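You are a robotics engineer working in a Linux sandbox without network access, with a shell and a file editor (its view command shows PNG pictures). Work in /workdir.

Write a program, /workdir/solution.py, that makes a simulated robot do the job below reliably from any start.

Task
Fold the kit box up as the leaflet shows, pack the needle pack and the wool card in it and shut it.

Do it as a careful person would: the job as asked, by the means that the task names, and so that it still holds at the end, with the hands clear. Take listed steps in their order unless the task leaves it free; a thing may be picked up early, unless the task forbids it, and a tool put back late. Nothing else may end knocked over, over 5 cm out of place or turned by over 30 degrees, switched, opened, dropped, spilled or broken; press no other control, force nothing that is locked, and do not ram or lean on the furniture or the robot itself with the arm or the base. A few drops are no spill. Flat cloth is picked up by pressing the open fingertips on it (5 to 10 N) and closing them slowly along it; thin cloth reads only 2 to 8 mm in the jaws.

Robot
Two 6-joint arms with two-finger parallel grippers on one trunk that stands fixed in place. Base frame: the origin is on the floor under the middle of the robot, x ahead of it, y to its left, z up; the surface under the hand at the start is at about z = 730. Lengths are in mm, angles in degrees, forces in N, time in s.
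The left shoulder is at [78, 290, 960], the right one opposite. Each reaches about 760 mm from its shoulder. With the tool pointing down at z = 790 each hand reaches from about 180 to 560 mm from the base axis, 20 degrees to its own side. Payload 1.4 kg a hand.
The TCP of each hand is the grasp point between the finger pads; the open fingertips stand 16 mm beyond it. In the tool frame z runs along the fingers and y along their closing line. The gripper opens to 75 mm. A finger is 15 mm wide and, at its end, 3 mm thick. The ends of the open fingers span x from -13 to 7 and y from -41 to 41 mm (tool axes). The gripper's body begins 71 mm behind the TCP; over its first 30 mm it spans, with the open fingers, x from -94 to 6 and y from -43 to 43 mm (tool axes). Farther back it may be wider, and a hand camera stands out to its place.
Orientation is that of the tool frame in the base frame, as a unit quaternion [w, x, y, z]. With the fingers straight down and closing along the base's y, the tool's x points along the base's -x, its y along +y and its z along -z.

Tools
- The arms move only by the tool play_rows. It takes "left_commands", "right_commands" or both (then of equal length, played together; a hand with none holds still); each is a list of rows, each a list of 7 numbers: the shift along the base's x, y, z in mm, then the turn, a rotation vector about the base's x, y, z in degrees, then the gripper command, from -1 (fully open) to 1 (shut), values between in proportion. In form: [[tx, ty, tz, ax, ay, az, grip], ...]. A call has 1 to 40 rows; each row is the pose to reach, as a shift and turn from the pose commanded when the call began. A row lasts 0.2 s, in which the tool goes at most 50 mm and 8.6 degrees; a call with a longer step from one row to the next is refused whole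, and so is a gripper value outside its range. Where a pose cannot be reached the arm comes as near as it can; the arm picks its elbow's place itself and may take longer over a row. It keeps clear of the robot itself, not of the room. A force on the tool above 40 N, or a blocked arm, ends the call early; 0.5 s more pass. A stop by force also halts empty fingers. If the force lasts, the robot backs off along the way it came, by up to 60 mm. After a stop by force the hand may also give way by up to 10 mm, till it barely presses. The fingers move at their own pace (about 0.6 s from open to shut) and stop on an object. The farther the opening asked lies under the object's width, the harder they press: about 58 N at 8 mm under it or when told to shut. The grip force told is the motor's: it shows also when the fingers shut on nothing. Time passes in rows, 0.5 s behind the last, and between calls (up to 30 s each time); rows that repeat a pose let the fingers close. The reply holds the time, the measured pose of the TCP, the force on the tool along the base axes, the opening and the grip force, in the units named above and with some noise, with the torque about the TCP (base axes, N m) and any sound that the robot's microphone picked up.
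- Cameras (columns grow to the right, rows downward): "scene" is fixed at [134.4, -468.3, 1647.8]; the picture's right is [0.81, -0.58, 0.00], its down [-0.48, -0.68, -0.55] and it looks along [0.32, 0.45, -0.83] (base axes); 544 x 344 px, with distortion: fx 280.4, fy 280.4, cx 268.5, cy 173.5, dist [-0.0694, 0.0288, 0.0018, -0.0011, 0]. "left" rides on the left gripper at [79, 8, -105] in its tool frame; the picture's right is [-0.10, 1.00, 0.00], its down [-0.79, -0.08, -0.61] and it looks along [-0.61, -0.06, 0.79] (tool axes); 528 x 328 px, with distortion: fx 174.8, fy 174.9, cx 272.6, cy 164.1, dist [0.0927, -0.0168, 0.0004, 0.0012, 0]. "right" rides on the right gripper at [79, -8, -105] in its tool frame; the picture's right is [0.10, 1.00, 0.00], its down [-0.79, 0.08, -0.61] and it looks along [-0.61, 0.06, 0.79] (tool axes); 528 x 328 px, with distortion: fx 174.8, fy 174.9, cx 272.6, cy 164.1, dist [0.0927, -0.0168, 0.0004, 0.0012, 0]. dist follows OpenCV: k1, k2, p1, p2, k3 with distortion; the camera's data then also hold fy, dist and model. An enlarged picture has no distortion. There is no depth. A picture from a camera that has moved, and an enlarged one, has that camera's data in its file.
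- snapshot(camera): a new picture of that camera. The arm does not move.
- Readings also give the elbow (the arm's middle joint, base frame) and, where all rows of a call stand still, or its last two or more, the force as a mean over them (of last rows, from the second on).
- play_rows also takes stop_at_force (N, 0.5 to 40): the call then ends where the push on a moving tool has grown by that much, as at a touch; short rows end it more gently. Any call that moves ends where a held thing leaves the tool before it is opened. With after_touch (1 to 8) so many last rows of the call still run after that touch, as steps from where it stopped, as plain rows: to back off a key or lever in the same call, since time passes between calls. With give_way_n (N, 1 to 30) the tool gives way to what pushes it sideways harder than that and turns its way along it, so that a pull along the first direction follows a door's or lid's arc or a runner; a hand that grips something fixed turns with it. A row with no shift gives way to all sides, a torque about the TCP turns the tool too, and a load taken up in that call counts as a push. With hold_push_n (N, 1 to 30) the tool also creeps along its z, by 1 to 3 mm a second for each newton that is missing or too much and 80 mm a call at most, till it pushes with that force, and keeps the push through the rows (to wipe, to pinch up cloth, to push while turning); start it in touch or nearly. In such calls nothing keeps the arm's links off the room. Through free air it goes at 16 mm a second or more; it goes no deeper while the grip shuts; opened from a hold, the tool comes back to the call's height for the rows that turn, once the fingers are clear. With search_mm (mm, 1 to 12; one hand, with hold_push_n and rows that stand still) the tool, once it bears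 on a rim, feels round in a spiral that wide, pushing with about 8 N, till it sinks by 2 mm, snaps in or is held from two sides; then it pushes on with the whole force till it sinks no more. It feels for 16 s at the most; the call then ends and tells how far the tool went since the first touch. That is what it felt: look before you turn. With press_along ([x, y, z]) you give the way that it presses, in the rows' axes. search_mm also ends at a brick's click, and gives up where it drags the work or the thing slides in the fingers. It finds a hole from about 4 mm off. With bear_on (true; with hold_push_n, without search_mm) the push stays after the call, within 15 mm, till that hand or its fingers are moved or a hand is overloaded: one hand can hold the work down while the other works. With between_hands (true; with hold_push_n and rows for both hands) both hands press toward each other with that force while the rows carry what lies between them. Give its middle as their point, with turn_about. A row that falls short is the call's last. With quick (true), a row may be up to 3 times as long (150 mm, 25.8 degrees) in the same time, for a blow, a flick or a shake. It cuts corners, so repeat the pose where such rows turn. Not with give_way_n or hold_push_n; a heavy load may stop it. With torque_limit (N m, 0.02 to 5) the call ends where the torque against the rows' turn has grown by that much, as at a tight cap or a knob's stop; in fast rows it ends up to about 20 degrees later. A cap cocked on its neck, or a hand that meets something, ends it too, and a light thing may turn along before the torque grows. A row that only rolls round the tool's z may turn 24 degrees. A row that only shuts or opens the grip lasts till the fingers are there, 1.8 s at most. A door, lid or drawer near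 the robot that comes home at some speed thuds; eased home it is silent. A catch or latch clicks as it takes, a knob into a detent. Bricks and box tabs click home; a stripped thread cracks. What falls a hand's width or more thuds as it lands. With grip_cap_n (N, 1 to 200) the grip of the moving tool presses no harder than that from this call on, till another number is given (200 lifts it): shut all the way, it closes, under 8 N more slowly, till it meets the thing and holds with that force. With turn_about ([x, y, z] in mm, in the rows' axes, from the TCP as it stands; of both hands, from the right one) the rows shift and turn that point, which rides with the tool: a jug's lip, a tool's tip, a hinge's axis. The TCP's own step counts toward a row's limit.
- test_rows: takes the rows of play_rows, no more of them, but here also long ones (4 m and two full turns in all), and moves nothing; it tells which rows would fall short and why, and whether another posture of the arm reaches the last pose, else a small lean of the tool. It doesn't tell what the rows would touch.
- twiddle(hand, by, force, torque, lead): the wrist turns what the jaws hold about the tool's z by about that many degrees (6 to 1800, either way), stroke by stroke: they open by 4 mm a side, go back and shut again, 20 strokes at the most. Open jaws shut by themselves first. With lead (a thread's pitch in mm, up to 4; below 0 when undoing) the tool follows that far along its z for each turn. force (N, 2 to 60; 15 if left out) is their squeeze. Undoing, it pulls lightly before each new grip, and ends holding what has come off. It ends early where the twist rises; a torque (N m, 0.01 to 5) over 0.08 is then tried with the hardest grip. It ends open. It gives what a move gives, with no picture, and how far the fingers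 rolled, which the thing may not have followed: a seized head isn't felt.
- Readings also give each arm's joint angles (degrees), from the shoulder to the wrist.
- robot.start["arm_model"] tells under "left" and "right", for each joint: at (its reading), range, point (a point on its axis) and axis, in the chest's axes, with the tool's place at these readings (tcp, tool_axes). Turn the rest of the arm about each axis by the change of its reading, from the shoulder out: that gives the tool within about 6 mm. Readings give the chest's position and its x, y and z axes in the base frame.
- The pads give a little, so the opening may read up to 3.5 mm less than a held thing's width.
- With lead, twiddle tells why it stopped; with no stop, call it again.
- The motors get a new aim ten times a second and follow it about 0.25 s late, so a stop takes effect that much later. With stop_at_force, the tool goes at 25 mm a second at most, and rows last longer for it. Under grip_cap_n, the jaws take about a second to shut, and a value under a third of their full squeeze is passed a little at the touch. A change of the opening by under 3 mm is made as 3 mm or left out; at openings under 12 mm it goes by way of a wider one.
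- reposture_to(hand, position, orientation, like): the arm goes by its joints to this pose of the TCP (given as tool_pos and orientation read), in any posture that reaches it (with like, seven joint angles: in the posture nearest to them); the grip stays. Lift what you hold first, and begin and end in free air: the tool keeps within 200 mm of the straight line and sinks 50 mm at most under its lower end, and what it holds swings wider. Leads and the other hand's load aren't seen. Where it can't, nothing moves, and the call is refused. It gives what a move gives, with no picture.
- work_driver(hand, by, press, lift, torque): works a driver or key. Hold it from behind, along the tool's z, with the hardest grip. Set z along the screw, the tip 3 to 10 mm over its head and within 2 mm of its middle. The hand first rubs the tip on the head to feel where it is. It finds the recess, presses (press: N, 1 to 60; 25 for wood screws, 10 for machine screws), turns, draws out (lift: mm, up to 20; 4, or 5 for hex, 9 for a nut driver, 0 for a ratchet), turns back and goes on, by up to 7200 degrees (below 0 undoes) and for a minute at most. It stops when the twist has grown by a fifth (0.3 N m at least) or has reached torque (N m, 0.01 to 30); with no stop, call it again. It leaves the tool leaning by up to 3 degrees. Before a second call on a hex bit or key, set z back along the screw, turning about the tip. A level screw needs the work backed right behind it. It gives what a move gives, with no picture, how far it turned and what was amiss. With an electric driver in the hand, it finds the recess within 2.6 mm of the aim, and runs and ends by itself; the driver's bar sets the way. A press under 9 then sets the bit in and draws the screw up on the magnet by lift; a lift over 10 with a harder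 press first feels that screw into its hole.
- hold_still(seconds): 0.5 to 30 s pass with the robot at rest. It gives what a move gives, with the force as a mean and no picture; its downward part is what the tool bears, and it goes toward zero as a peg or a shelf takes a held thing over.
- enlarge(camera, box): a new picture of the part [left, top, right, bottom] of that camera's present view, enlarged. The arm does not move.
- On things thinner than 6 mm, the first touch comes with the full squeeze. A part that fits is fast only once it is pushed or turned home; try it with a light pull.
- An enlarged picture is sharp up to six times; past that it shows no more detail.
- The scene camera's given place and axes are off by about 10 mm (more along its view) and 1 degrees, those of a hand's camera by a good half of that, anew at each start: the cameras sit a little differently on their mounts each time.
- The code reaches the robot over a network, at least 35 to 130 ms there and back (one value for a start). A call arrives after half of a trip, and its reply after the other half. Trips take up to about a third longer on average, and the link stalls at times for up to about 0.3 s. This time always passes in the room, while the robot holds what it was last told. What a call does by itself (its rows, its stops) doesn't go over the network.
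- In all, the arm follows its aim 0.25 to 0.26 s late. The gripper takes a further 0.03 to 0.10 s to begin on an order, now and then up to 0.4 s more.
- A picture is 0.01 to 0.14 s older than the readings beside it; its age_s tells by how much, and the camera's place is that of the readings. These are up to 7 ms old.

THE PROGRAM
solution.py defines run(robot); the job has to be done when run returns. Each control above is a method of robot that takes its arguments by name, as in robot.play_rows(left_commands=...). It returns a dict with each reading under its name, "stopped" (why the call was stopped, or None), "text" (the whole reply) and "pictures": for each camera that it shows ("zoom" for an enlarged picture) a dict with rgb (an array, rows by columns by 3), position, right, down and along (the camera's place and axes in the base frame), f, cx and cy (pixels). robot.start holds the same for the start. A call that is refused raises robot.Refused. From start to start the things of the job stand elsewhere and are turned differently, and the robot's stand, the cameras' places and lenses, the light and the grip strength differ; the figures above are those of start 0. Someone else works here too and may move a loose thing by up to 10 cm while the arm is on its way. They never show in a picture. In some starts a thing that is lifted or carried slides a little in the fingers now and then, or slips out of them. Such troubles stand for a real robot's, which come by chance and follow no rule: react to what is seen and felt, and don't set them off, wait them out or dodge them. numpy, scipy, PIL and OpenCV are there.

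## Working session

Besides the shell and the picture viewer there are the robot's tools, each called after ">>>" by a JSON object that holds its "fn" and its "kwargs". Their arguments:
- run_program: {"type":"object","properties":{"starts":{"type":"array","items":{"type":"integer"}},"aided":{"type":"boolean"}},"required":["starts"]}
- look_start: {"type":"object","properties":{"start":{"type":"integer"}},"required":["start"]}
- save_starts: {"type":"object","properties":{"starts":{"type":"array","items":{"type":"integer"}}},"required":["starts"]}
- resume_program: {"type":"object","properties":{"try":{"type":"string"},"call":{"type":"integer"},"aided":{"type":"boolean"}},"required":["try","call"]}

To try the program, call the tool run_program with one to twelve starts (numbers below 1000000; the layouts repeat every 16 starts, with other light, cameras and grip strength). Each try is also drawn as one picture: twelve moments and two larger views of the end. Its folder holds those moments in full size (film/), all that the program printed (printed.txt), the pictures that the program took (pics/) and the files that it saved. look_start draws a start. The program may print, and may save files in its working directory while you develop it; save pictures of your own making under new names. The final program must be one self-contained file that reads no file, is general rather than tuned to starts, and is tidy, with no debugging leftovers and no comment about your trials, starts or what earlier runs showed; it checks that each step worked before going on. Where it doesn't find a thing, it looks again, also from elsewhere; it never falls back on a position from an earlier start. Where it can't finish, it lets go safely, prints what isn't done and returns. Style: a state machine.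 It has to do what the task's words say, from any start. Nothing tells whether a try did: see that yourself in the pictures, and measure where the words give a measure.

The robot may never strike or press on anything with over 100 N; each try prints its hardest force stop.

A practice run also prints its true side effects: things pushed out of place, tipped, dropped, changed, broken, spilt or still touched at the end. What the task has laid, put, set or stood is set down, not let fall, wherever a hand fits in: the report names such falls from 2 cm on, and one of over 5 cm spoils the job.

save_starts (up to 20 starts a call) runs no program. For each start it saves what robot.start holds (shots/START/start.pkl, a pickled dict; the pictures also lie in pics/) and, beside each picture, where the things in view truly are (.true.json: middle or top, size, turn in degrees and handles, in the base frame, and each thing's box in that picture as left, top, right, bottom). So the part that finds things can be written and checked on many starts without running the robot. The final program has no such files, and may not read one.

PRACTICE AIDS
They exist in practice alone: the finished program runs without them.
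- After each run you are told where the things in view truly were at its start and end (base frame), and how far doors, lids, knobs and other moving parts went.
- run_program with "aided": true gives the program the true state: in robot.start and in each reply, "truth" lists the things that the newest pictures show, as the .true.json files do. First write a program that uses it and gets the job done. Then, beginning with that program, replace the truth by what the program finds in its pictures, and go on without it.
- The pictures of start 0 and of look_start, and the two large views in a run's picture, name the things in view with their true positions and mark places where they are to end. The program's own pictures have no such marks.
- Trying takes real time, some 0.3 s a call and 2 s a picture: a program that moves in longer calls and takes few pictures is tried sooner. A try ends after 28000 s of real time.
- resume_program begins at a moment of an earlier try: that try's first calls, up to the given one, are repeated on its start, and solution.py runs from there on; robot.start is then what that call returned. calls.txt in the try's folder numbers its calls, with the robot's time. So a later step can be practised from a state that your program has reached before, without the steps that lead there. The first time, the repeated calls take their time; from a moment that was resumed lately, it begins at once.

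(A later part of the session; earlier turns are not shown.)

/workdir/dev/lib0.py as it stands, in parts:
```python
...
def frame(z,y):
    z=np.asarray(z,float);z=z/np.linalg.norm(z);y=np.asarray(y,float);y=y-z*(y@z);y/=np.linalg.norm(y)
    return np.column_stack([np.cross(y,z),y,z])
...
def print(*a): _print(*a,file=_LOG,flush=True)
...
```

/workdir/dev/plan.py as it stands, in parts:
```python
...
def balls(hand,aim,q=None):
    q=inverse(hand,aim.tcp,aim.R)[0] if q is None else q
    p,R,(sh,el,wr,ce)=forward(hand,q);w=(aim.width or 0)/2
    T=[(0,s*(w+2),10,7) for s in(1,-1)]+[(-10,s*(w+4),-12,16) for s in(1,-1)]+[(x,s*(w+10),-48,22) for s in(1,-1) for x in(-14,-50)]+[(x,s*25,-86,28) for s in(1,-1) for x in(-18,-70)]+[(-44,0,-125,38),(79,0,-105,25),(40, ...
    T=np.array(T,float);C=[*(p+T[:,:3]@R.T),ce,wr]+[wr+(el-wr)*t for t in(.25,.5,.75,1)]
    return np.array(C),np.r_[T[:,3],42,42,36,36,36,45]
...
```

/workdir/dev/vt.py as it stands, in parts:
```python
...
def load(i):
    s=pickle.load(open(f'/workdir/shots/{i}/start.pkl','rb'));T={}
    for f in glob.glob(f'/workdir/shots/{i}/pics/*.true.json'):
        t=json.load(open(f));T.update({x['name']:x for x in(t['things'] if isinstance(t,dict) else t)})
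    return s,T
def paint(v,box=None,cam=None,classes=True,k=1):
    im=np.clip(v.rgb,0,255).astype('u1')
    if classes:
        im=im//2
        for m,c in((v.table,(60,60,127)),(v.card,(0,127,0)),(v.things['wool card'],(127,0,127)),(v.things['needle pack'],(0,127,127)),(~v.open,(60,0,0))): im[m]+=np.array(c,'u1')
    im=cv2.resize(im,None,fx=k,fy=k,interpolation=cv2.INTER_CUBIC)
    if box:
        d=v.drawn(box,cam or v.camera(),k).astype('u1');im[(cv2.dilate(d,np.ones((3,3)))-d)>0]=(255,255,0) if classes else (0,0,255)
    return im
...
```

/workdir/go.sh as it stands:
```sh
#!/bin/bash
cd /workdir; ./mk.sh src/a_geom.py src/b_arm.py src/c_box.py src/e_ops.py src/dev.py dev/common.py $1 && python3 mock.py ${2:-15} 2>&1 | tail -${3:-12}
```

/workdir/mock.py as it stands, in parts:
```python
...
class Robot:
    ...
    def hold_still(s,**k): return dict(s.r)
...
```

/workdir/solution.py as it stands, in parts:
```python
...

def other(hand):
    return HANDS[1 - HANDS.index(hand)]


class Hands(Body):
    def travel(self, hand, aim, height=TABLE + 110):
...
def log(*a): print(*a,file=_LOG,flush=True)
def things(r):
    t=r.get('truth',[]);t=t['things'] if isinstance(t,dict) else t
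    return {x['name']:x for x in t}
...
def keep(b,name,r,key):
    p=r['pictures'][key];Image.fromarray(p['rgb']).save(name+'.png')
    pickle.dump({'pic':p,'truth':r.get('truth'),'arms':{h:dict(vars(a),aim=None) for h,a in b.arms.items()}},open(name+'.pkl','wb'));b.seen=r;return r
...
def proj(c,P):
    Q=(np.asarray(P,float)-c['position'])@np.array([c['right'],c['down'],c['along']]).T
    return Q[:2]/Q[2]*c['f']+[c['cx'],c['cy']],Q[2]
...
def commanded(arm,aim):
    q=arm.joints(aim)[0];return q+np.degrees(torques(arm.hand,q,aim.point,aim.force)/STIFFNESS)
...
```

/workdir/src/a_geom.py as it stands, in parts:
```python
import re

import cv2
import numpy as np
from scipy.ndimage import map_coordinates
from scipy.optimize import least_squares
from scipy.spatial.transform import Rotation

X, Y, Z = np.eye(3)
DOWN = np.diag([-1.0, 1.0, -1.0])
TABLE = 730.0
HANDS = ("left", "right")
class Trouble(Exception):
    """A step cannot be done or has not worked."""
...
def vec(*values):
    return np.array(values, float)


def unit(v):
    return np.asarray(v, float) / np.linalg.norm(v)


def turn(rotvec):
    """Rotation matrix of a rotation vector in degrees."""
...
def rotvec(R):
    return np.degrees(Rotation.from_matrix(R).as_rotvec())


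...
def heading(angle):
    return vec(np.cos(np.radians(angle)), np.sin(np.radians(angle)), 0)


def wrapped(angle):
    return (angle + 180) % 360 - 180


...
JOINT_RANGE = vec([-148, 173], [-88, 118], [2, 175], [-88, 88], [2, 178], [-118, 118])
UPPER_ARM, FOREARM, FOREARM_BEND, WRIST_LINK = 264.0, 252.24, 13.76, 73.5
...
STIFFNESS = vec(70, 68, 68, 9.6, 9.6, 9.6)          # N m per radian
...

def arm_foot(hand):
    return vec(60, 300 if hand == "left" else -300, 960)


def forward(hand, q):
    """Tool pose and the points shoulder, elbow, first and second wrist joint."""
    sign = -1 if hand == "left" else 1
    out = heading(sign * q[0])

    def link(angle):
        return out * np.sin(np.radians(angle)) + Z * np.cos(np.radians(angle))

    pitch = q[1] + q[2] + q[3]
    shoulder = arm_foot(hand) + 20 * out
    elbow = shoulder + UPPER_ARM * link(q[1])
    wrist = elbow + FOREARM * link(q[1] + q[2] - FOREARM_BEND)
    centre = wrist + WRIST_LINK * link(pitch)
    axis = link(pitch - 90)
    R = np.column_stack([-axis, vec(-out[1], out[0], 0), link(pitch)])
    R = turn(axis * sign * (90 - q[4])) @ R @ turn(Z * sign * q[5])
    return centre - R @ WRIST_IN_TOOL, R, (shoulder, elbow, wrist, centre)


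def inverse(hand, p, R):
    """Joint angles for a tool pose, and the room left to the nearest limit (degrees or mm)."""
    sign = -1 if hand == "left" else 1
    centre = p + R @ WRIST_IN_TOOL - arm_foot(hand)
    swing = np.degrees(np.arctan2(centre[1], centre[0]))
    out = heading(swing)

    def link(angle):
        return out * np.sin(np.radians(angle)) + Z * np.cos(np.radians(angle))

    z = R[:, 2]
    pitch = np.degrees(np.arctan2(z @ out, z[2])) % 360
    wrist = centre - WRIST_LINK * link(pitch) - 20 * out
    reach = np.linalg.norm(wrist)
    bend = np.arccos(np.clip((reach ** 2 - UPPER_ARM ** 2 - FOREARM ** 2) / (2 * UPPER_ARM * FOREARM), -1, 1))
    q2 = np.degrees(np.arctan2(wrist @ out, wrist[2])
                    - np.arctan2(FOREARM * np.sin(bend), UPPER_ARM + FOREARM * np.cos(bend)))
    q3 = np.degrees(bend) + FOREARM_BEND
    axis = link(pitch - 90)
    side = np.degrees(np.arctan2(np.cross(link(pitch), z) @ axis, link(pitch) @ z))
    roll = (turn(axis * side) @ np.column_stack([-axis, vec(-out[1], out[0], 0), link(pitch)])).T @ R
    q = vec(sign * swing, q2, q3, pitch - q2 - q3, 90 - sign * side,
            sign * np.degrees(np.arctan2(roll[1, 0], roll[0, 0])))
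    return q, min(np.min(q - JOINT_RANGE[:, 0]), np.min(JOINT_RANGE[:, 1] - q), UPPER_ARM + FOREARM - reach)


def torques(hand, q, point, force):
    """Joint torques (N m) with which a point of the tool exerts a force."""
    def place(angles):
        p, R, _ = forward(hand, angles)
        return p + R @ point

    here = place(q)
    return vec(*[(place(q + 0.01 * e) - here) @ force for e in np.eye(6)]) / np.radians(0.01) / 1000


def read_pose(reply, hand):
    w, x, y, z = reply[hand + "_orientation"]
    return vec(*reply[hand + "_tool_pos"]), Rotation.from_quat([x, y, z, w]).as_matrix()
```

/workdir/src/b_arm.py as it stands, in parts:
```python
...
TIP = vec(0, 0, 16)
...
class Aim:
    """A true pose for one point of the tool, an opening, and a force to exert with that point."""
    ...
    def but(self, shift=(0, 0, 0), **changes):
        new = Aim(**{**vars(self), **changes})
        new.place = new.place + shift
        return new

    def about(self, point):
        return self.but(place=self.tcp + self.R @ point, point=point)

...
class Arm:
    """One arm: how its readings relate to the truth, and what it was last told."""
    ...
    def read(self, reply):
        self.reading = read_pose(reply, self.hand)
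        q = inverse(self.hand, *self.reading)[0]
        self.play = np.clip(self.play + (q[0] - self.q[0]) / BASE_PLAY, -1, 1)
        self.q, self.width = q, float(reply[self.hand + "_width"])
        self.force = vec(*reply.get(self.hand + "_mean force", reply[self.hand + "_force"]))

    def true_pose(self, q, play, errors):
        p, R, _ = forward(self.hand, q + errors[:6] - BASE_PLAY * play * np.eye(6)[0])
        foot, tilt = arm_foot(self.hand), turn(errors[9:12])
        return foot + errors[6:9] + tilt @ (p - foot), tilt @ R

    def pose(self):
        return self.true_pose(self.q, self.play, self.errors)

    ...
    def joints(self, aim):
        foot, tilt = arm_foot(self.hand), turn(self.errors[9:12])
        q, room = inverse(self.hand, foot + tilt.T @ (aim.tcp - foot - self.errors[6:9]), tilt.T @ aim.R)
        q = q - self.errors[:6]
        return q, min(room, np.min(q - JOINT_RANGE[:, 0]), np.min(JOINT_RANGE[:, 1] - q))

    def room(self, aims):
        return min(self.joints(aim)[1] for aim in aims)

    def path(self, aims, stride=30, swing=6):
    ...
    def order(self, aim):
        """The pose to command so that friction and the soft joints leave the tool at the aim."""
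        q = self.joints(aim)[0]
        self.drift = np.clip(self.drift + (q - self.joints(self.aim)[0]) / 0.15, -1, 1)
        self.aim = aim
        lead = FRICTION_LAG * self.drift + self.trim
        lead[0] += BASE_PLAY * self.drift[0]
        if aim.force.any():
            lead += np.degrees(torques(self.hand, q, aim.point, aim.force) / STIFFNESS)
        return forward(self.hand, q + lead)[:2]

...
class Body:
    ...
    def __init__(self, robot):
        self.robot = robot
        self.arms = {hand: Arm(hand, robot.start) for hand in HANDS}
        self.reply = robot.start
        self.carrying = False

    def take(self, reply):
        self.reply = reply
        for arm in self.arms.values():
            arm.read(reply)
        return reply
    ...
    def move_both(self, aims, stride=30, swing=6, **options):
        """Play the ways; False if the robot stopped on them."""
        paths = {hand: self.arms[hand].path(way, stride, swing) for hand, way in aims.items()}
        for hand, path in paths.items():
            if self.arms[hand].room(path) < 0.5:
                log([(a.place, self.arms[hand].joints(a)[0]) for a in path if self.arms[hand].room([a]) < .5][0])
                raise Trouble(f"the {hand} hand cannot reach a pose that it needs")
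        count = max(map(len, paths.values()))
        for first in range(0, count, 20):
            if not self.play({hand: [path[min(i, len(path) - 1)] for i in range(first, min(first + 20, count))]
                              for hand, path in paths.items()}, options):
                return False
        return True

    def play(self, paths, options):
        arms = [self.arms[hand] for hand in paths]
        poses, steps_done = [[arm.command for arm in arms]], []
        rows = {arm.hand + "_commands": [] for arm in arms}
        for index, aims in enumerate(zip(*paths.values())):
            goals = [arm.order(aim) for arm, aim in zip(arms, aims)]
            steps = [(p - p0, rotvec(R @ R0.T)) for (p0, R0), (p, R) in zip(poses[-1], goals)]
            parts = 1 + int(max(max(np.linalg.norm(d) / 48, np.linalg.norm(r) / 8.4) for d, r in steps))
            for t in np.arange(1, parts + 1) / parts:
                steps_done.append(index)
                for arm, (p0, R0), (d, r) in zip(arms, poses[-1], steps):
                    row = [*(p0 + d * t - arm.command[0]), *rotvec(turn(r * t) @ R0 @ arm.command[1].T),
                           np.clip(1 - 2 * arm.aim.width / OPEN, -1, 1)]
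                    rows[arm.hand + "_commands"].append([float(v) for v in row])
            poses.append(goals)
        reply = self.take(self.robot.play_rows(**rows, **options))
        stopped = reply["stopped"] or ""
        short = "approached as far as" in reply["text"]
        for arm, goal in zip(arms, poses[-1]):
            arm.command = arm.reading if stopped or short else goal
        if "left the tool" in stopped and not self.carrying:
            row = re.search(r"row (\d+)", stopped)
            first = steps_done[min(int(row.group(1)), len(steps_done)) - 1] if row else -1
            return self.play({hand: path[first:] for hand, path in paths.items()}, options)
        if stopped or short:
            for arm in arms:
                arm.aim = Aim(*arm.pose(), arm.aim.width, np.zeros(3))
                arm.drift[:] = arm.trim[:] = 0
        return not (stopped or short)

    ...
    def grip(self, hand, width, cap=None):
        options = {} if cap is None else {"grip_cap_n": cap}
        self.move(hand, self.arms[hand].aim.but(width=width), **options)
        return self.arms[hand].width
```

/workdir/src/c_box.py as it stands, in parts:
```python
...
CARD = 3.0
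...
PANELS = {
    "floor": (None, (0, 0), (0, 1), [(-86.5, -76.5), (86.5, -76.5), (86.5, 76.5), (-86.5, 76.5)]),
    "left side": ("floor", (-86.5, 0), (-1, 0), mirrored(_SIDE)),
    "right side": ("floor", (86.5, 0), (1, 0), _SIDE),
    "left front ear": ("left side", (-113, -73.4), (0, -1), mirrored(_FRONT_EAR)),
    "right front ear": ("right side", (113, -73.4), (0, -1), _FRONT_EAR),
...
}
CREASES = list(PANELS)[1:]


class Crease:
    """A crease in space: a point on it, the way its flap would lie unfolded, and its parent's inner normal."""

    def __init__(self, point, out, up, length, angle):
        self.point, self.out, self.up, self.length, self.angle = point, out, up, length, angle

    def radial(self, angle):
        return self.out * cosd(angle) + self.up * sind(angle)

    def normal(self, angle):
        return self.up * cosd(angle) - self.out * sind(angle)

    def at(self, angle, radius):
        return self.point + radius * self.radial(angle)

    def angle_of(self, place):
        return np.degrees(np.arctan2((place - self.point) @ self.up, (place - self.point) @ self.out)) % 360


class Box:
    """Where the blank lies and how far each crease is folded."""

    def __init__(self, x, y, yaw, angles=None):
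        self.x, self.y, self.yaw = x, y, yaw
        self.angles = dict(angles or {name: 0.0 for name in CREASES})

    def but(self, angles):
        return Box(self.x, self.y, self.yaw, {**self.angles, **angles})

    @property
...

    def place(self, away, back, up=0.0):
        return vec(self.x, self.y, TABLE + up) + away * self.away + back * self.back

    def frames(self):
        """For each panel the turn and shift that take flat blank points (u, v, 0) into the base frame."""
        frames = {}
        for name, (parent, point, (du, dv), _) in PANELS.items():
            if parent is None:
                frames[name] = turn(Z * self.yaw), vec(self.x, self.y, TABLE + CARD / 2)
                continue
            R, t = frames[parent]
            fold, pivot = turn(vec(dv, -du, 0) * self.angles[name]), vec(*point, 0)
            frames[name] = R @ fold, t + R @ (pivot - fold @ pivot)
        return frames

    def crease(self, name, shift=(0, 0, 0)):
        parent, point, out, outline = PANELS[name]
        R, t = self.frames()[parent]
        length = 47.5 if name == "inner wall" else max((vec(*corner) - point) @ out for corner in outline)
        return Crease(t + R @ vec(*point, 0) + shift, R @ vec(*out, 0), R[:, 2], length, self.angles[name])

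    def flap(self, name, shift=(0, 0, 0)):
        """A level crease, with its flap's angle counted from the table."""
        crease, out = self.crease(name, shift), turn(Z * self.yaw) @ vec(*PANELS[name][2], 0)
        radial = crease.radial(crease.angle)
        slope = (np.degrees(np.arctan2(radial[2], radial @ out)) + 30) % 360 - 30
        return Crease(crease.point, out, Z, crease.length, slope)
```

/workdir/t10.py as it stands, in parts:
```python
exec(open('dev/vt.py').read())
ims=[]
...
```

View /workdir/v/a.png

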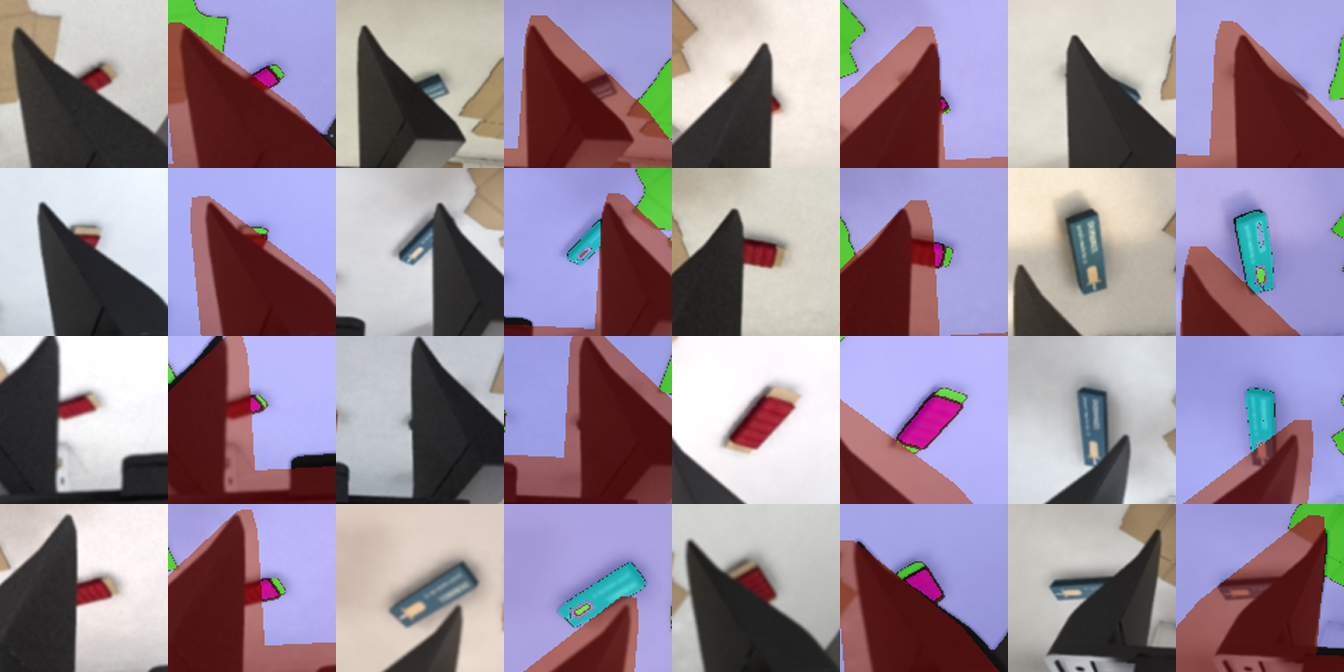

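```bash
cd /workdir && mkdir -p old && cp -r src old/src1 && cp solution.py old/e42_solution.py && python3 - <<'E'
s=open('src/a_geom.py').read()
s=s.replace('''import re

import cv2
import numpy as np
from scipy.ndimage import map_coordinates
from scipy.optimize import least_squares
from scipy.spatial.transform import Rotation
''','''"""Fold the kit box, pack the needle pack and the wool card in it, and shut it.

The hand cameras are first calibrated on the flat blank. From then on a hinged model of the box is laid into their
pictures after every fold, and a state machine picks the next step from the measured crease angles. The joints are
soft, so forces are exerted by commanding the arm beyond its aim by what the joints give.
"""
import copy
import re
from collections import Counter
from functools import cached_property
from itertools import product

import cv2
import numpy as np
from scipy.linalg import block_diag
from scipy.ndimage import map_coordinates
from scipy.optimize import least_squares
from scipy.spatial.distance import cdist
from scipy.spatial.transform import Rotation
''')
a=s.index('def torques(');b=s.index('def read_pose')
old=s[a:b]
s=s[:a]+'''def give(hand, q, point, force):
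    """How far the joints give (degrees) when a point of the tool exerts a force."""
    sign = -1 if hand == "left" else 1
    p, R, (shoulder, elbow, wrist, centre) = forward(hand, q)
    level = heading(sign * q[0] + 90)
    axes = vec(sign * Z, level, level, level, sign * np.cross(level, unit(centre - wrist)), sign * R[:, 2])
    levers = p + R @ point - vec(arm_foot(hand), shoulder, elbow, wrist, centre, centre)
    return np.degrees((axes * np.cross(levers, force)).sum(1) / 1000 / STIFFNESS)


'''+s[b:]
s=s.replace('''def wrapped(angle):''','''def bearing(v):
    return np.degrees(np.arctan2(v[1], v[0]))


def wrapped(angle):''')
s=s.replace("swing = np.degrees(np.arctan2(centre[1], centre[0]))","swing = bearing(centre)")
s=s.replace('''def arm_foot(hand):''','''def other(hand):
    return HANDS[1 - HANDS.index(hand)]


def arm_foot(hand):''')
s=s.replace('''def forward(hand, q):''','''def joint_room(q):
    return min(np.min(q - JOINT_RANGE[:, 0]), np.min(JOINT_RANGE[:, 1] - q))


def forward(hand, q):''')
s=s.replace("return q, min(np.min(q - JOINT_RANGE[:, 0]), np.min(JOINT_RANGE[:, 1] - q), UPPER_ARM + FOREARM - reach)","return q, min(joint_room(q), UPPER_ARM + FOREARM - reach)")
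s=s.replace('DOWN = np.diag([-1.0, 1.0, -1.0])\n','')
open('src/a_geom.py','w').write(s)
exec(s);exec(old)
for h in HANDS:
    q=vec(20,30,80,50,70,40);print(give(h,q,vec(3,20,16),vec(3,-4,10)),np.degrees(torques(h,q,vec(3,20,16),vec(3,-4,10))/STIFFNESS))

s=open('src/b_arm.py').read()
s=s.replace('''        return q, min(room, np.min(q - JOINT_RANGE[:, 0]), np.min(JOINT_RANGE[:, 1] - q))

    def room(self, aims):
        return min(self.joints(aim)[1] for aim in aims)
''','''        return q, min(room, joint_room(q))

    def room(self, aims):
        """How far these aims are from the limits of the joints and from the trunk, also as commanded."""
        least = np.inf
        for aim in aims:
            q, room = self.joints(aim)
            if room < 0:
                return room
            q = q + give(self.hand, q, aim.point, aim.force)
            wrist = vec(*forward(self.hand, q)[2][2:])
            trunk = np.hypot(wrist[:, 0] - 140, np.maximum(abs(wrist[:, 2] - 910) - 20, 0)).min() - 85
            least = min(least, room, joint_room(q), trunk)
        return least

    def aim_at(self, q, width):
        return Aim(*self.true_pose(q, 0, self.errors), width, np.zeros(3)).about(TIP)

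    def reachable(self, aim):
        """The aim, or the nearest one within the limits of the joints."""
        q, room = self.joints(aim)
        q[2] = max(q[2], FOREARM_BEND + 14)
        return aim if room > 3 else self.aim_at(np.clip(q, JOINT_RANGE[:, 0] + 3, JOINT_RANGE[:, 1] - 3), aim.width)

    def bearable(self, aim, limit=85):
        """The aim with no more force than the arm exerts before it counts as blocked."""
        q = self.joints(aim)[0]
        beyond = forward(self.hand, q + give(self.hand, q, aim.point, aim.force))[0] - forward(self.hand, q)[0]
        return aim.but(force=aim.force * limit / max(limit, np.linalg.norm(beyond)))

    def rest(self):
        """Take the measured pose as the aim."""
        self.aim = Aim(*self.pose(), self.aim.width, np.zeros(3))
        self.trim[:] = 0
''')
s=s.replace("            lead += np.degrees(torques(self.hand, q, aim.point, aim.force) / STIFFNESS)","            lead += give(self.hand, q, aim.point, aim.force)")
s=s.replace('''        self.force = vec(*reply.get(self.hand + "_mean force", reply[self.hand + "_force"]))\n''','')
s=s.replace('''        for hand, path in paths.items():
            if self.arms[hand].room(path) < 0.5:
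                log([(a.place, self.arms[hand].joints(a)[0]) for a in path if self.arms[hand].room([a]) < .5][0])
                raise Trouble(f"the {hand} hand cannot reach a pose that it needs")
''','''        for hand, path in paths.items():
            if min(self.arms[hand].joints(aim)[1] for aim in path) < -2:
                raise Trouble(f"the {hand} hand cannot reach a pose that it needs")
''')
s=s.replace('''                arm.aim = Aim(*arm.pose(), arm.aim.width, np.zeros(3))
                arm.drift[:] = arm.trim[:] = 0
''','''                arm.rest()
                arm.drift[:] = 0
''')
s=s.replace('''        self.reply = robot.start
        self.carrying = False

    def take(self, reply):
        self.reply = reply
''','''        self.carrying = False
        self.clicks = 0

    def take(self, reply):
        self.clicks += sum(line.count("click") for line in reply["text"].splitlines() if line.startswith("heard"))
''')
s=s.replace('''        return self.arms[hand].width
''','''        return self.arms[hand].width

    def wait(self, seconds):
        self.take(self.robot.hold_still(seconds=seconds))
''')
open('src/b_arm.py','w').write(s)

s=open('src/c_box.py').read()
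s=s.replace('''CREASES = list(PANELS)[1:]
''','''CREASES = list(PANELS)[1:]


def _rim():
    """Points round every panel: panel number, place, and the outward normal, on the flat blank."""
    rows = []
    for index, (_, _, _, outline) in enumerate(PANELS.values()):
        corners = vec(*outline)
        sense = np.sign(cv2.contourArea(corners.astype("f4"), True))
        for a, b in zip(corners, np.roll(corners, -1, 0)):
            count, (du, dv) = int(np.linalg.norm(b - a) / 5) + 1, unit(b - a) * sense
            rows += [(index, *(a + (b - a) * i / count), 0, dv * (i > 0), -du * (i > 0), 0) for i in range(count)]
    rows = vec(*rows)
    return rows[:, 0].astype(int), rows[:, 1:4], rows[:, 4:]


def _faces():
    """Points across every panel: panel number and place on the flat blank."""
    rows = vec(*[(index, u, v, 0) for index, (_, _, _, outline) in enumerate(PANELS.values())
                 for u in range(-132, 133, 12) for v in range(-180, 313, 12)
                 if cv2.pointPolygonTest(np.float32(outline), (u, v), False) > 0])
    return rows[:, 0].astype(int), rows[:, 1:]


RIM_PANEL, RIM, RIM_NORMAL = _rim()
FACE_PANEL, FACE = _faces()


def springback(peak):
    """The angle at which a crease comes to rest after it was bent to a peak."""
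    return max(0.0, 0.62 * (peak - 12))
''')
s=s.replace('''    def angle_of(self, place):
        return np.degrees(np.arctan2((place - self.point) @ self.up, (place - self.point) @ self.out)) % 360
''','''    def face(self, angle, radius):
        """A point on the outer face of the flap."""
        return self.at(angle, radius) - CARD / 2 * self.normal(angle)
''')
s=s.replace('''    def place(self, away, back, up=0.0):
''','''    def place(self, away, back, up=0.0):
        """A point counted from the floor's middle: away from the robot, toward the lid, and up from the table."""
''')
s=s.replace('''    def frames(self):''','''    @cached_property
    def frames(self):''').replace('self.frames()[parent]','self.frames[parent]')
s=s.replace('''    def crease(self, name''','''    def placed(self, panels, points):
        R, t = (np.array(part)[panels] for part in zip(*self.frames.values()))
        return np.einsum("nij,nj->ni", R, points) + t

    @cached_property
    def rim(self):
        """The rim points in space, their outward normals, and the normals of their panels."""
        points = self.placed(RIM_PANEL, RIM)
        return points, self.placed(RIM_PANEL, RIM + RIM_NORMAL) - points, self.placed(RIM_PANEL, RIM + Z) - points

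    @cached_property
    def cloud(self):
        """Points all over the card."""
        return np.vstack([self.rim[0], self.placed(FACE_PANEL, FACE)])

    def crease(self, name''')
open('src/c_box.py','w').write(s)
E
cat > src/d_see.py <<'E'


# ---------------------------------------------------------------- seeing

FINGER = vec((7, 0, 17), (-7, 0, 17), (7, 4, 17), (-7, 4, 17), (-58, 0, -28), (-58, 14, -28), (7, 28, -48),
             (-62, 28, -48), (7, 0, -72), (-95, 0, -72), (-95, 30, -72), (7, 30, -72))
PALM = vec(*product((7, -95), (60, -60), (-66, -100)))
APEXES = vec((5.5, -39.6, 15.5), (5.5, 39.6, 15.5))
CAMERA_DOUBT = (1.0, 0.25)   # mm and degrees, once the arms are calibrated
EDGE_NOISE = 3.0             # variance of an edge point, in pixels squared

# length, width and height of each thing, and the length of its coloured part
THINGS = {"wool card": (110, 51, 18, 86), "needle pack": (135, 36, 20, 135)}


def behind(balls, origin, rays):
    """Which rays from a point meet one of these balls."""
    centres = balls[:, :3] - origin
    along = np.maximum(rays / np.linalg.norm(rays, axis=-1, keepdims=True) @ centres.T, 0)
    return ((centres ** 2).sum(1) - along ** 2 < balls[:, 3] ** 2).any(-1)


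class View:
    """A picture of a hand camera, freed of distortion, with the arm's reading at that moment."""

    def __init__(self, arm, picture, other_arm):
        self.arm, self.q, self.play = arm, arm.q, arm.play
        p, R = arm.reading
        self.mount = (R.T @ (picture["position"] - p),
                      R.T @ np.column_stack([picture[axis] for axis in ("right", "down", "along")]))
        self.f, self.centre = picture["f"], vec(picture["cx"], picture["cy"])
        given, plain = (vec((self.f, 0, self.centre[0]), (0, fy, self.centre[1]), (0, 0, 1))
                        for fy in (picture.get("fy", self.f), self.f))
        source = cv2.GaussianBlur(picture["rgb"].astype("f4"), (0, 0), 0.6)
        maps = cv2.initUndistortRectifyMap(given, vec(*picture.get("dist", np.zeros(5))), None, plain,
                                           source.shape[1::-1], cv2.CV_32FC1)
        rgb = cv2.remap(source, *maps, cv2.INTER_LINEAR, borderValue=(np.nan,) * 3)
        hidden = np.isnan(rgb[..., 0]).astype("u1")
        finger = FINGER + (0, arm.width / 2, 0)
        for part in (finger, finger * (1, -1, 1), PALM):
            cv2.fillConvexPoly(hidden, cv2.convexHull(self.pixels(part, self.mounted(arm.errors)).astype("i4")), 1)
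        self.free = cv2.dilate(hidden, np.ones((7, 7))) == 0
        camera = self.camera()
        rays = self.rays(np.dstack(np.indices(hidden.shape)[::-1]), camera)
        self.open = self.free & ~behind(other_arm, camera[0], rays)
        self.rgb = np.nan_to_num(rgb) + 3
        self.sort_colours()

    def sort_colours(self):
        """Balance the colours on the white table, and mark what is table, card, wool and needle pack."""
        light = self.rgb.mean(2)
        grey = self.open & (np.ptp(self.rgb, axis=2) < 0.3 * light) & (light > 0.5 * np.percentile(light, 95))
        white = np.median(self.rgb[grey], axis=0) if grey.sum() > 500 else np.full(3, 200.0)
        red, green, blue = np.moveaxis(self.rgb / white, 2, 0)
        self.light = (red + green + blue) / 3
        self.tint = (red - blue) / (3 * self.light)
        self.table = self.open & (self.light > 0.45) & (abs(self.tint) < 0.055)
        self.card = self.open & (self.light > 0.2) & (self.tint > 0.08) & (1 - blue / green > 0.8 * (1 - green / red))
        self.things = {"wool card": self.open & (red > 0.2) & (green < 0.42 * red) & (blue > green),
                       "needle pack": self.open & (green > 0.2) & (self.tint < -0.06) & (green > 1.14 * red)}

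    def imagined(self, aim):
        """This view as it would be framed from another pose."""
        view = copy.copy(self)
        view.q, view.play = self.arm.joints(aim)[0], 0
        return view

    def mounted(self, errors):
        return self.mount[0] + errors[12:15], turn(errors[15:]) @ self.mount[1]

    def camera(self, errors=None):
        """The camera's place and axes in the base frame."""
        errors = self.arm.errors if errors is None else errors
        (p, R), (place, axes) = self.arm.true_pose(self.q, self.play, errors), self.mounted(errors)
        return p + R @ place, R @ axes

    def pixels(self, points, camera):
        local = (points - camera[0]) @ camera[1]
        return local[..., :2] / np.maximum(local[..., 2:], 3) * self.f + self.centre

    def rays(self, pixels, camera):
        return (pixels - self.centre) / self.f @ camera[1][:, :2].T + camera[1][:, 2]

    def on_plane(self, pixels, height, camera):
        rays = self.rays(pixels, camera)
        return camera[0] + rays * (height - camera[0][2]) / np.minimum(rays[..., 2:], -0.05)

    @staticmethod
    def sample(image, pixels, order=0):
        return map_coordinates(image, [pixels[..., 1], pixels[..., 0]], order=order)

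    def drawn(self, box, camera, scale=1):
        """Where the box would show in this picture."""
        points, _, normals = box.rim
        image = np.zeros([scale * n for n in self.open.shape], "u1")
        for face in (-CARD / 2, CARD / 2):
            corners = (((self.pixels(points + face * normals, camera) + 0.5) * scale - 0.5) * 8).astype("i4")
            for outline in np.split(corners, np.flatnonzero(np.diff(RIM_PANEL)) + 1):
                cv2.fillPoly(image, [outline], 1, shift=3)
        return image.view(bool)

    def mismatch(self, box, camera):
        drawn = self.drawn(box, camera)
        return np.count_nonzero(drawn & self.table) - np.count_nonzero(drawn & self.card)

    def outline(self, box, camera):
        """The rim points that would show against the table: their numbers, places, pixels and normals."""
        points, outward, normals = box.rim
        along = np.cross(normals, outward)
        across = np.cross(along, points - camera[0])
        across *= np.sign((across * outward).sum(1))[:, None]
        points = points + CARD / 2 * np.sign((across * normals).sum(1))[:, None] * normals
        at = self.pixels(points, camera)
        normal = (self.pixels(points + along, camera) - at)[:, ::-1] * (1, -1)
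        normal *= np.sign((normal * (self.pixels(points + 1e-2 * across, camera) - at)).sum(1))[:, None]
        normal /= np.linalg.norm(normal, axis=1)[:, None] + 1e-9
        drawn, seen = self.drawn(box, camera, 3), outward.any(1) & ((points - camera[0]) @ camera[1][:, 2] > 20)
        for step in (1, 2.5, 4):
            seen &= ~self.sample(drawn, (at + step * normal + 0.5) * 3 - 0.5)
        for step in (-3, 3):
            seen &= self.sample(self.free, at + step * normal)
        return np.flatnonzero(seen), points[seen], at[seen], normal[seen]

    def edges(self, at, normal, reach):
        """How far along its normal the card's edge lies from each pixel (nan if none), and which can be judged."""
        steps = np.arange(-reach - 1.5, reach + 1.6, 0.5)
        line = at[:, None] + steps[:, None] * normal[:, None]
        tint, light = self.sample(self.tint, line, 1), self.sample(self.light * self.open, line, 1)
        drop = (tint[:, :-4] - tint[:, 4:]) * (light[:, 4:] > 0.33) * (light[:, :-4] > 0.12)
        best = drop[:, 1:-1].argmax(1) + 1
        before, peak, after = (drop[np.arange(len(best)), best + i] for i in (-1, 0, 1))
        offset = steps[best + 2] + 0.25 * (before - after) / np.minimum(before - 2 * peak + after, -1e-6)
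        offset[(peak < 0.025) | (abs(offset) > reach + 0.5)] = np.nan
        return offset, self.sample(self.table | self.card, at + 3.5 * normal) & self.sample(self.open, at - 3 * normal)

    def slopes(self, points, at, normal, camera, rates):
        """How outline pixels move along their normals with the box's unknowns, and with the camera's pose."""
        rays = points - camera[0]
        gradient = np.column_stack([self.f * normal, ((self.centre - at) * normal).sum(1)]) @ camera[1].T
        gradient /= (rays @ camera[1][:, 2])[:, None]
        return np.einsum("knj,nj->nk", rates, gradient), -np.hstack([gradient, np.radians(np.cross(rays, gradient))])

    def find(self, name, level=TABLE):
        """Blobs of a thing's colour: middle, heading, and whether each has the thing's size and shows whole."""
        _, width, height, length = THINGS[name]
        camera, finds = self.camera(), []
        mask = cv2.morphologyEx(self.things[name].astype("u1"), cv2.MORPH_CLOSE, np.ones((5, 5)))
        for contour in cv2.findContours(mask, cv2.RETR_EXTERNAL, cv2.CHAIN_APPROX_SIMPLE)[0]:
            hull = cv2.convexHull(contour)
            if cv2.contourArea(hull) < 40:
                continue
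            blob = cv2.fillConvexPoly(np.zeros_like(mask), hull, 1)
            ring = cv2.dilate(blob, np.ones((9, 9)), borderValue=1) > blob
            ring &= cv2.dilate(blob, np.ones((9, 9))) > 0
            foot, top = (cv2.convexHull(self.on_plane(hull[:, 0], z, camera)[:, :2].astype("f4"))
                         for z in (level, level + height))
            area, shape = cv2.intersectConvexConvex(foot, top)
            if not 300 < area < 1.6 * length * width or np.mean((self.table | self.card)[ring]) < 0.3:
                continue
            middle, size, angle = cv2.minAreaRect(shape)
            whole = abs(max(size) - length) < 16 and abs(min(size) - width) < 12 and self.open[ring].mean() > 0.95
            finds.append((vec(*middle, level), angle + 90 * (size[1] > size[0]), whole, area))
        return finds


class Fit:
    """The box laid into views. Unknowns: the box's place, crease angles, and a shift and turn of each camera."""

    def __init__(self, views, box, creases=(), place=(10, 10, 4), camera=CAMERA_DOUBT):
        self.views, self.prior, self.names = views, box, list(creases)
        self.cameras = [view.camera() for view in views]
        self.size = 3 + len(self.names)
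        self.spread = vec(*place, *[creases[name] for name in self.names], *np.repeat(camera * len(views), 3))
        self.values = np.zeros(len(self.spread))
        self.covariance = np.diag(self.spread[:self.size] ** 2)
        self.share, self.count = 0.0, 0

    def model(self, values):
        old = self.prior
        angles = {name: old.angles[name] + value for name, value in zip(self.names, values[3:])}
        return (Box(*(vec(old.x, old.y, old.yaw) + values[:3]), {**old.angles, **angles}),
                [(place + change[:3], turn(change[3:]) @ axes)
                 for (place, axes), change in zip(self.cameras, values[self.size:].reshape(-1, 6))])

    @property
    def box(self):
        return self.model(self.values)[0]

    def rates(self):
        """How the rim points move with each unknown of the box."""
        steps = 0.01 * np.eye(len(self.values))[:self.size]
        return (vec(*[self.model(self.values + step)[0].rim[0] for step in steps]) - self.box.rim[0]) / 0.01

    def cost(self, values):
        box, cameras = self.model(values)
        return (sum(view.mismatch(box, camera) for view, camera in zip(self.views, cameras))
                + 8 * np.sum((values / self.spread) ** 2))

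    def search(self, steps=(1, 0.5, 0.25)):
        """Match areas: scan each doubtful crease, then creep downhill in steps that are shares of each spread."""
        axes, best = np.diag(self.spread), self.cost(self.values)
        for share in steps:
            for sweep in range(12):
                start = best
                for i in np.flatnonzero(self.spread >= 3):
                    scan = 3 <= i < self.size and self.spread[i] > 10 and share == 1 and sweep < 2
                    trials = [self.values + move * axes[i]
                              for move in (np.linspace(-2.5, 2.5, 21) if scan else (-share, share))]
                    costs = [self.cost(trial) for trial in trials]
                    if min(costs) < best:
                        best, self.values = min(costs), trials[np.argmin(costs)]
                if best > start - 3:
                    break
        return self

    def refine(self, reaches=(8, 5, 3, 2, 2)):
        """Match edges. Notes the share of the outline that was found, and the doubt that is left."""
        stiffness = np.diag(EDGE_NOISE / self.spread ** 2)
        for reach in reaches:
            (box, cameras), rates, parts = self.model(self.values), self.rates(), []
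            for view, camera in zip(self.views, cameras):
                index, points, at, normal = view.outline(box, camera)
                offset, clear = view.edges(at, normal, reach)
                parts.append([part[clear]
                              for part in (-offset, *view.slopes(points, at, normal, camera, rates[:, index]))])
            misses, by_box, by_camera = zip(*parts)
            miss, slopes = np.concatenate(misses), np.hstack([np.vstack(by_box), block_diag(*by_camera)])
            for _ in range(4):
                weight = np.nan_to_num(1 / (1 + (miss / max(0.6, reach / 4)) ** 2))
                normal = slopes.T @ (slopes * weight[:, None]) + stiffness
                step = -np.linalg.solve(normal, slopes.T @ np.nan_to_num(weight * miss) + stiffness @ self.values)
                self.values += step
                miss = miss + slopes @ step
        self.count = np.count_nonzero(abs(miss) < 1.2)
        self.share = self.count / max(len(miss), 1)
        self.covariance = EDGE_NOISE * np.linalg.inv(normal)[:self.size, :self.size]
        return self

    def foresee(self, views, other_arm, table_edge):
        """For each imagined view: the doubt that it would leave, and how much of the outline it would show."""
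        box, rates, results = self.box, self.rates(), []
        known = block_diag(np.linalg.inv(self.covariance), np.diag(np.repeat(CAMERA_DOUBT, 3) ** -2))
        for view in views:
            camera = view.camera()
            index, points, at, normal = view.outline(box, camera)
            clear = view.on_plane(at + 4 * normal, TABLE, camera)[:, 0] > table_edge
            clear &= ~behind(other_arm, camera[0], points - camera[0])
            slopes = np.hstack(view.slopes(points, at, normal, camera, rates[:, index]))[clear]
            variances = np.diag(np.linalg.inv(known + slopes.T @ slopes / EDGE_NOISE))
            results.append((np.sqrt(variances[:self.size]), clear.sum()))
        return results


CELL = 5.0
GRID = np.dstack([*np.meshgrid(np.arange(100, 900, CELL), np.arange(-700, 700, CELL), indexing="ij"),
                  np.full((160, 280), TABLE)])


def from_above(views, kind):
    """In how many views each cell of the table's plane shows as table, as card, or at all (open)."""
    return sum(view.sample(getattr(view, kind), view.pixels(GRID, view.camera())).astype("f4") for view in views)


def find_blank(views):
    """The place and turn at which the flat blank best covers the card that is seen."""
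    evidence, finds = from_above(views, "card") - from_above(views, "table"), []
    for yaw in range(-180, 180, 6):
        shape = np.zeros((151, 151), "u1")
        for *_, outline in PANELS.values():
            corners = vec(*outline) @ turn(Z * yaw)[:2, :2].T / CELL + 75
            cv2.fillPoly(shape, [corners[:, ::-1].round().astype("i4")], 1)
        weights = 1.6 * shape - 0.6 * cv2.dilate(shape, np.ones((15, 15)))
        score = cv2.filter2D(evidence, -1, weights.astype("f4"), borderType=cv2.BORDER_CONSTANT)
        finds.append((score.max(), *GRID.reshape(-1, 3)[score.argmax(), :2], yaw))
    return Box(*max(finds)[1:])


def find_table_edge(views):
    """The x at which the white table begins; the nearest x that was seen, if it is table there."""
    seen = from_above(views, "open") - from_above(views, "card")
    white = (from_above(views, "table").sum(1) > 0.6 * seen.sum(1)) & (seen.sum(1) > 20)
    return GRID[np.argmax(np.convolve(white, np.ones(8), "valid") == 8), 0, 0]


def find_apexes(views):
    """The pixels of the two dark fingertips, which alone stay put in all views of one camera."""
    still, finds, zoom = np.median([view.rgb.max(2) for view in views], axis=0), [], 8
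    for u, v in views[0].pixels(APEXES, views[0].mount).astype(int) - 25:
        window = still[v:v + 55, u:u + 51]
        level = 0.45 * np.percentile(window, 5) + 0.55 * np.median(window[:12])
        dark = cv2.resize(window, None, fx=zoom, fy=zoom, interpolation=cv2.INTER_CUBIC) < level
        _, labels, stats, _ = cv2.connectedComponentsWithStats(dark.astype("u1"))
        rows, columns = np.nonzero(labels == 1 + np.argmax(stats[1:, cv2.CC_STAT_AREA]))
        finds.append((u + (columns[rows < rows.min() + 1.5 * zoom].mean() + 0.5) / zoom - 0.5,
                      v + rows.min() / zoom - 0.5))
    return vec(*finds)


class Calibration:
    """Both arms' errors and the blank's place, from the camera poses that pictures of the flat blank tell."""

    SPREAD = np.tile(np.repeat((2, 2, 8, 1, 6, 0.7), 3), 2)

    def __init__(self, arms, box):
        self.arms, self.box, self.sightings, self.apexes = arms, box, [], {}

    def add(self, view):
        """Note where the camera is on the blank. False if the blank does not show well."""
        fit = Fit([view], self.box, place=(0.01,) * 3, camera=(10, 3)).search().refine()
        if fit.share < 0.85 or fit.count < 110:
            return False
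        (place, axes), (R, t) = fit.model(fit.values)[1][0], self.box.frames["floor"]
        self.sightings.append((view, R.T @ (place - t), R.T @ axes))
        return True

    def misses(self, values):
        errors, (R, t) = dict(zip(HANDS, values[3:].reshape(2, 18))), Box(*values[:3]).frames["floor"]
        parts = []
        for view, on_blank, turned in self.sightings:
            place, axes = view.camera(errors[view.arm.hand])
            parts += [place + 250 * axes[:, 2] - t - R @ (on_blank + 250 * turned[:, 2]),
                      4 * rotvec(axes @ (R @ turned).T)]
        for hand, (view, found) in self.apexes.items():
            parts.append(5 * (view.pixels(APEXES, view.mounted(errors[hand])) - found).ravel())
        return np.concatenate([*parts, values[3:] / self.SPREAD])

    def solve(self):
        """Update the arms and the blank. Gives the miss of each sighting, in mm."""
        start = np.concatenate([(self.box.x, self.box.y, self.box.yaw), *[self.arms[hand].errors for hand in HANDS]])
        result = least_squares(self.misses, start, loss="soft_l1", f_scale=2, x_scale="jac", max_nfev=15)
        self.box = Box(*result.x[:3])
        for hand, errors in zip(HANDS, result.x[3:].reshape(2, 18)):
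            self.arms[hand].errors = errors
            self.arms[hand].rest()
        return np.linalg.norm(result.fun[:6 * len(self.sightings)].reshape(-1, 6), axis=1)
E
sed -i 's/^def kept.*//; s/^    d=pickle.load(open(path.*//' dev/vt.py; cat >> dev/vt.py <<'E'
NONE=np.zeros((0,4))
def kept(path,h):
    d=pickle.load(open(path,'rb'));a=Arm.__new__(Arm);vars(a).update(d['arms'][h]);return View(a,d['pic'],NONE),d
E
cat > t11.py <<'E'
exec(open('dev/vt.py').read())
for i in range(16):
    s,T=load(i);k=T['kit box'];A={h:Arm(h,s) for h in HANDS};V=[View(A[h],s['pictures'][h],NONE) for h in HANDS]
    t=time.time();b=find_blank(V);t1=time.time();C=Calibration(A,b);ok=[C.add(v) for v in V];t2=time.time()
    m=C.solve() if any(ok) else None;t3=time.time()
    F={n:[(f[0][:2]-T[n]['centre'][:2]).round() for v in V for f in v.find(n)] for n in THINGS}
    print(i,vec(b.x,b.y,b.yaw)-(*k['centre'][:2],k['yaw']),ok,vec(C.box.x,C.box.y,C.box.yaw)-(*k['centre'][:2],k['yaw']),find_table_edge(V),*F.values(),round(t1-t,1),round(t2-t1,1),round(t3-t2,1))
E
python3 t11.py | sed 's/array//g'
```

```text
[ 0.71979605 -3.67385277 -3.36825814 -8.2080685  -6.3462575   2.19683267] [ 0.71964987 -3.67395162 -3.36814824 -8.2068861  -6.34567593  2.19697879]
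[-1.92439291 -3.73007268 -2.89738177 -5.32041792 -1.13597606  1.09934921] [-1.92440457 -3.73010316 -2.89723006 -5.31929668 -1.13499107  1.09944132]
0 [12. -8.  3.] [True, False] [ 0.7 -3.   0.7] 305.0 [([-22.,  18.])] [([ 6., -7.])] 0.3 0.1 0.2
1 [-19.   2.  -2.] [True, True] [ 0.3  1.9 -2.2] 195.0 [([14.,  3.])] [([-12.,  -1.])] 0.2 0.2 0.2
2 [ 23. -10.   1.] [True, True] [ 7.5 -0.1  1.2] 205.0 [] [] 0.3 0.2 0.3
3 [-24. -14.  -3.] [True, False] [ -4.9 -10.9  -3.3] 305.0 [] [([-23., -15.]), ([ 244., -800.]), ([-24.,  -5.])] 0.2 0.1 0.2
4 [  0. -23.  -2.] [True, True] [-7.5 -4.   0.9] 195.0 [([-7., -2.])] [([-6., -5.])] 0.2 0.2 0.3
5 [ -6. -14.   0.] [True, False] [-13.1  -8.1  -1.3] 190.0 [] [([ 5., -6.])] 0.2 0.1 0.2
6 [-20.   7.  -3.] [True, True] [ 1.4 -1.1 -0.1] 205.0 [([9., 1.]), ([ 7., -1.])] [([13., 20.]), ([-20., -43.])] 0.3 0.2 0.2
7 [-12.  -9.  -3.] [True, True] [12.8 -1.1 -0.8] 265.0 [([18., -1.]), ([16., -1.])] [([ 9., -5.])] 0.3 0.2 0.3
8 [-82. -25.  11.] [False, False] [-82. -25.  11.] 330.0 [] [([-30.,   2.]), ([ 129., -769.])] 0.2 0.2 0.0
9 [12.  4.  1.] [True, True] [5.9 0.6 1.4] 165.0 [([2., 6.]), ([ 2., 13.])] [([11.,  3.]), ([-4.,  3.])] 0.2 0.2 0.2
10 [  2. -10.  -1.] [True, True] [11.3  9.  -0.1] 315.0 [([23.,  3.])] [([15.,  8.]), ([ 19., -40.]), ([ 124., -879.])] 0.2 0.2 0.3
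11 [  4. -31.  -1.] [True, True] [  4.6 -15.3  -0.7] 210.0 [([ 12., -14.]), ([ 29., -32.])] [([  0., -18.]), ([ -4., -16.])] 0.2 0.2 0.2
12 [  4. -23.   1.] [True, False] [-1.6  0.5 -0.6] 250.0 [([6., 9.])] [([-29.,   0.])] 0.2 0.1 0.2
13 [ 3. 15.  1.] [True, True] [ 6.5 -3.1  1. ] 235.0 [([ 1., 25.]), ([4., 2.])] [([10., -4.])] 0.2 0.1 0.3
14 [ -2. -19.  -3.] [True, True] [-3.8  0.7 -1.5] 300.0 [([ 1., 10.]), ([13.,  1.])] [([-6., -9.])] 0.2 0.2 0.2
15 [ 2.  5. -1.] [True, True] [ 8.8 -2.8  1. ] 260.0 [([ 5., -0.]), ([6., 0.])] [([13., -2.])] 0.2 0.2 0.3
```

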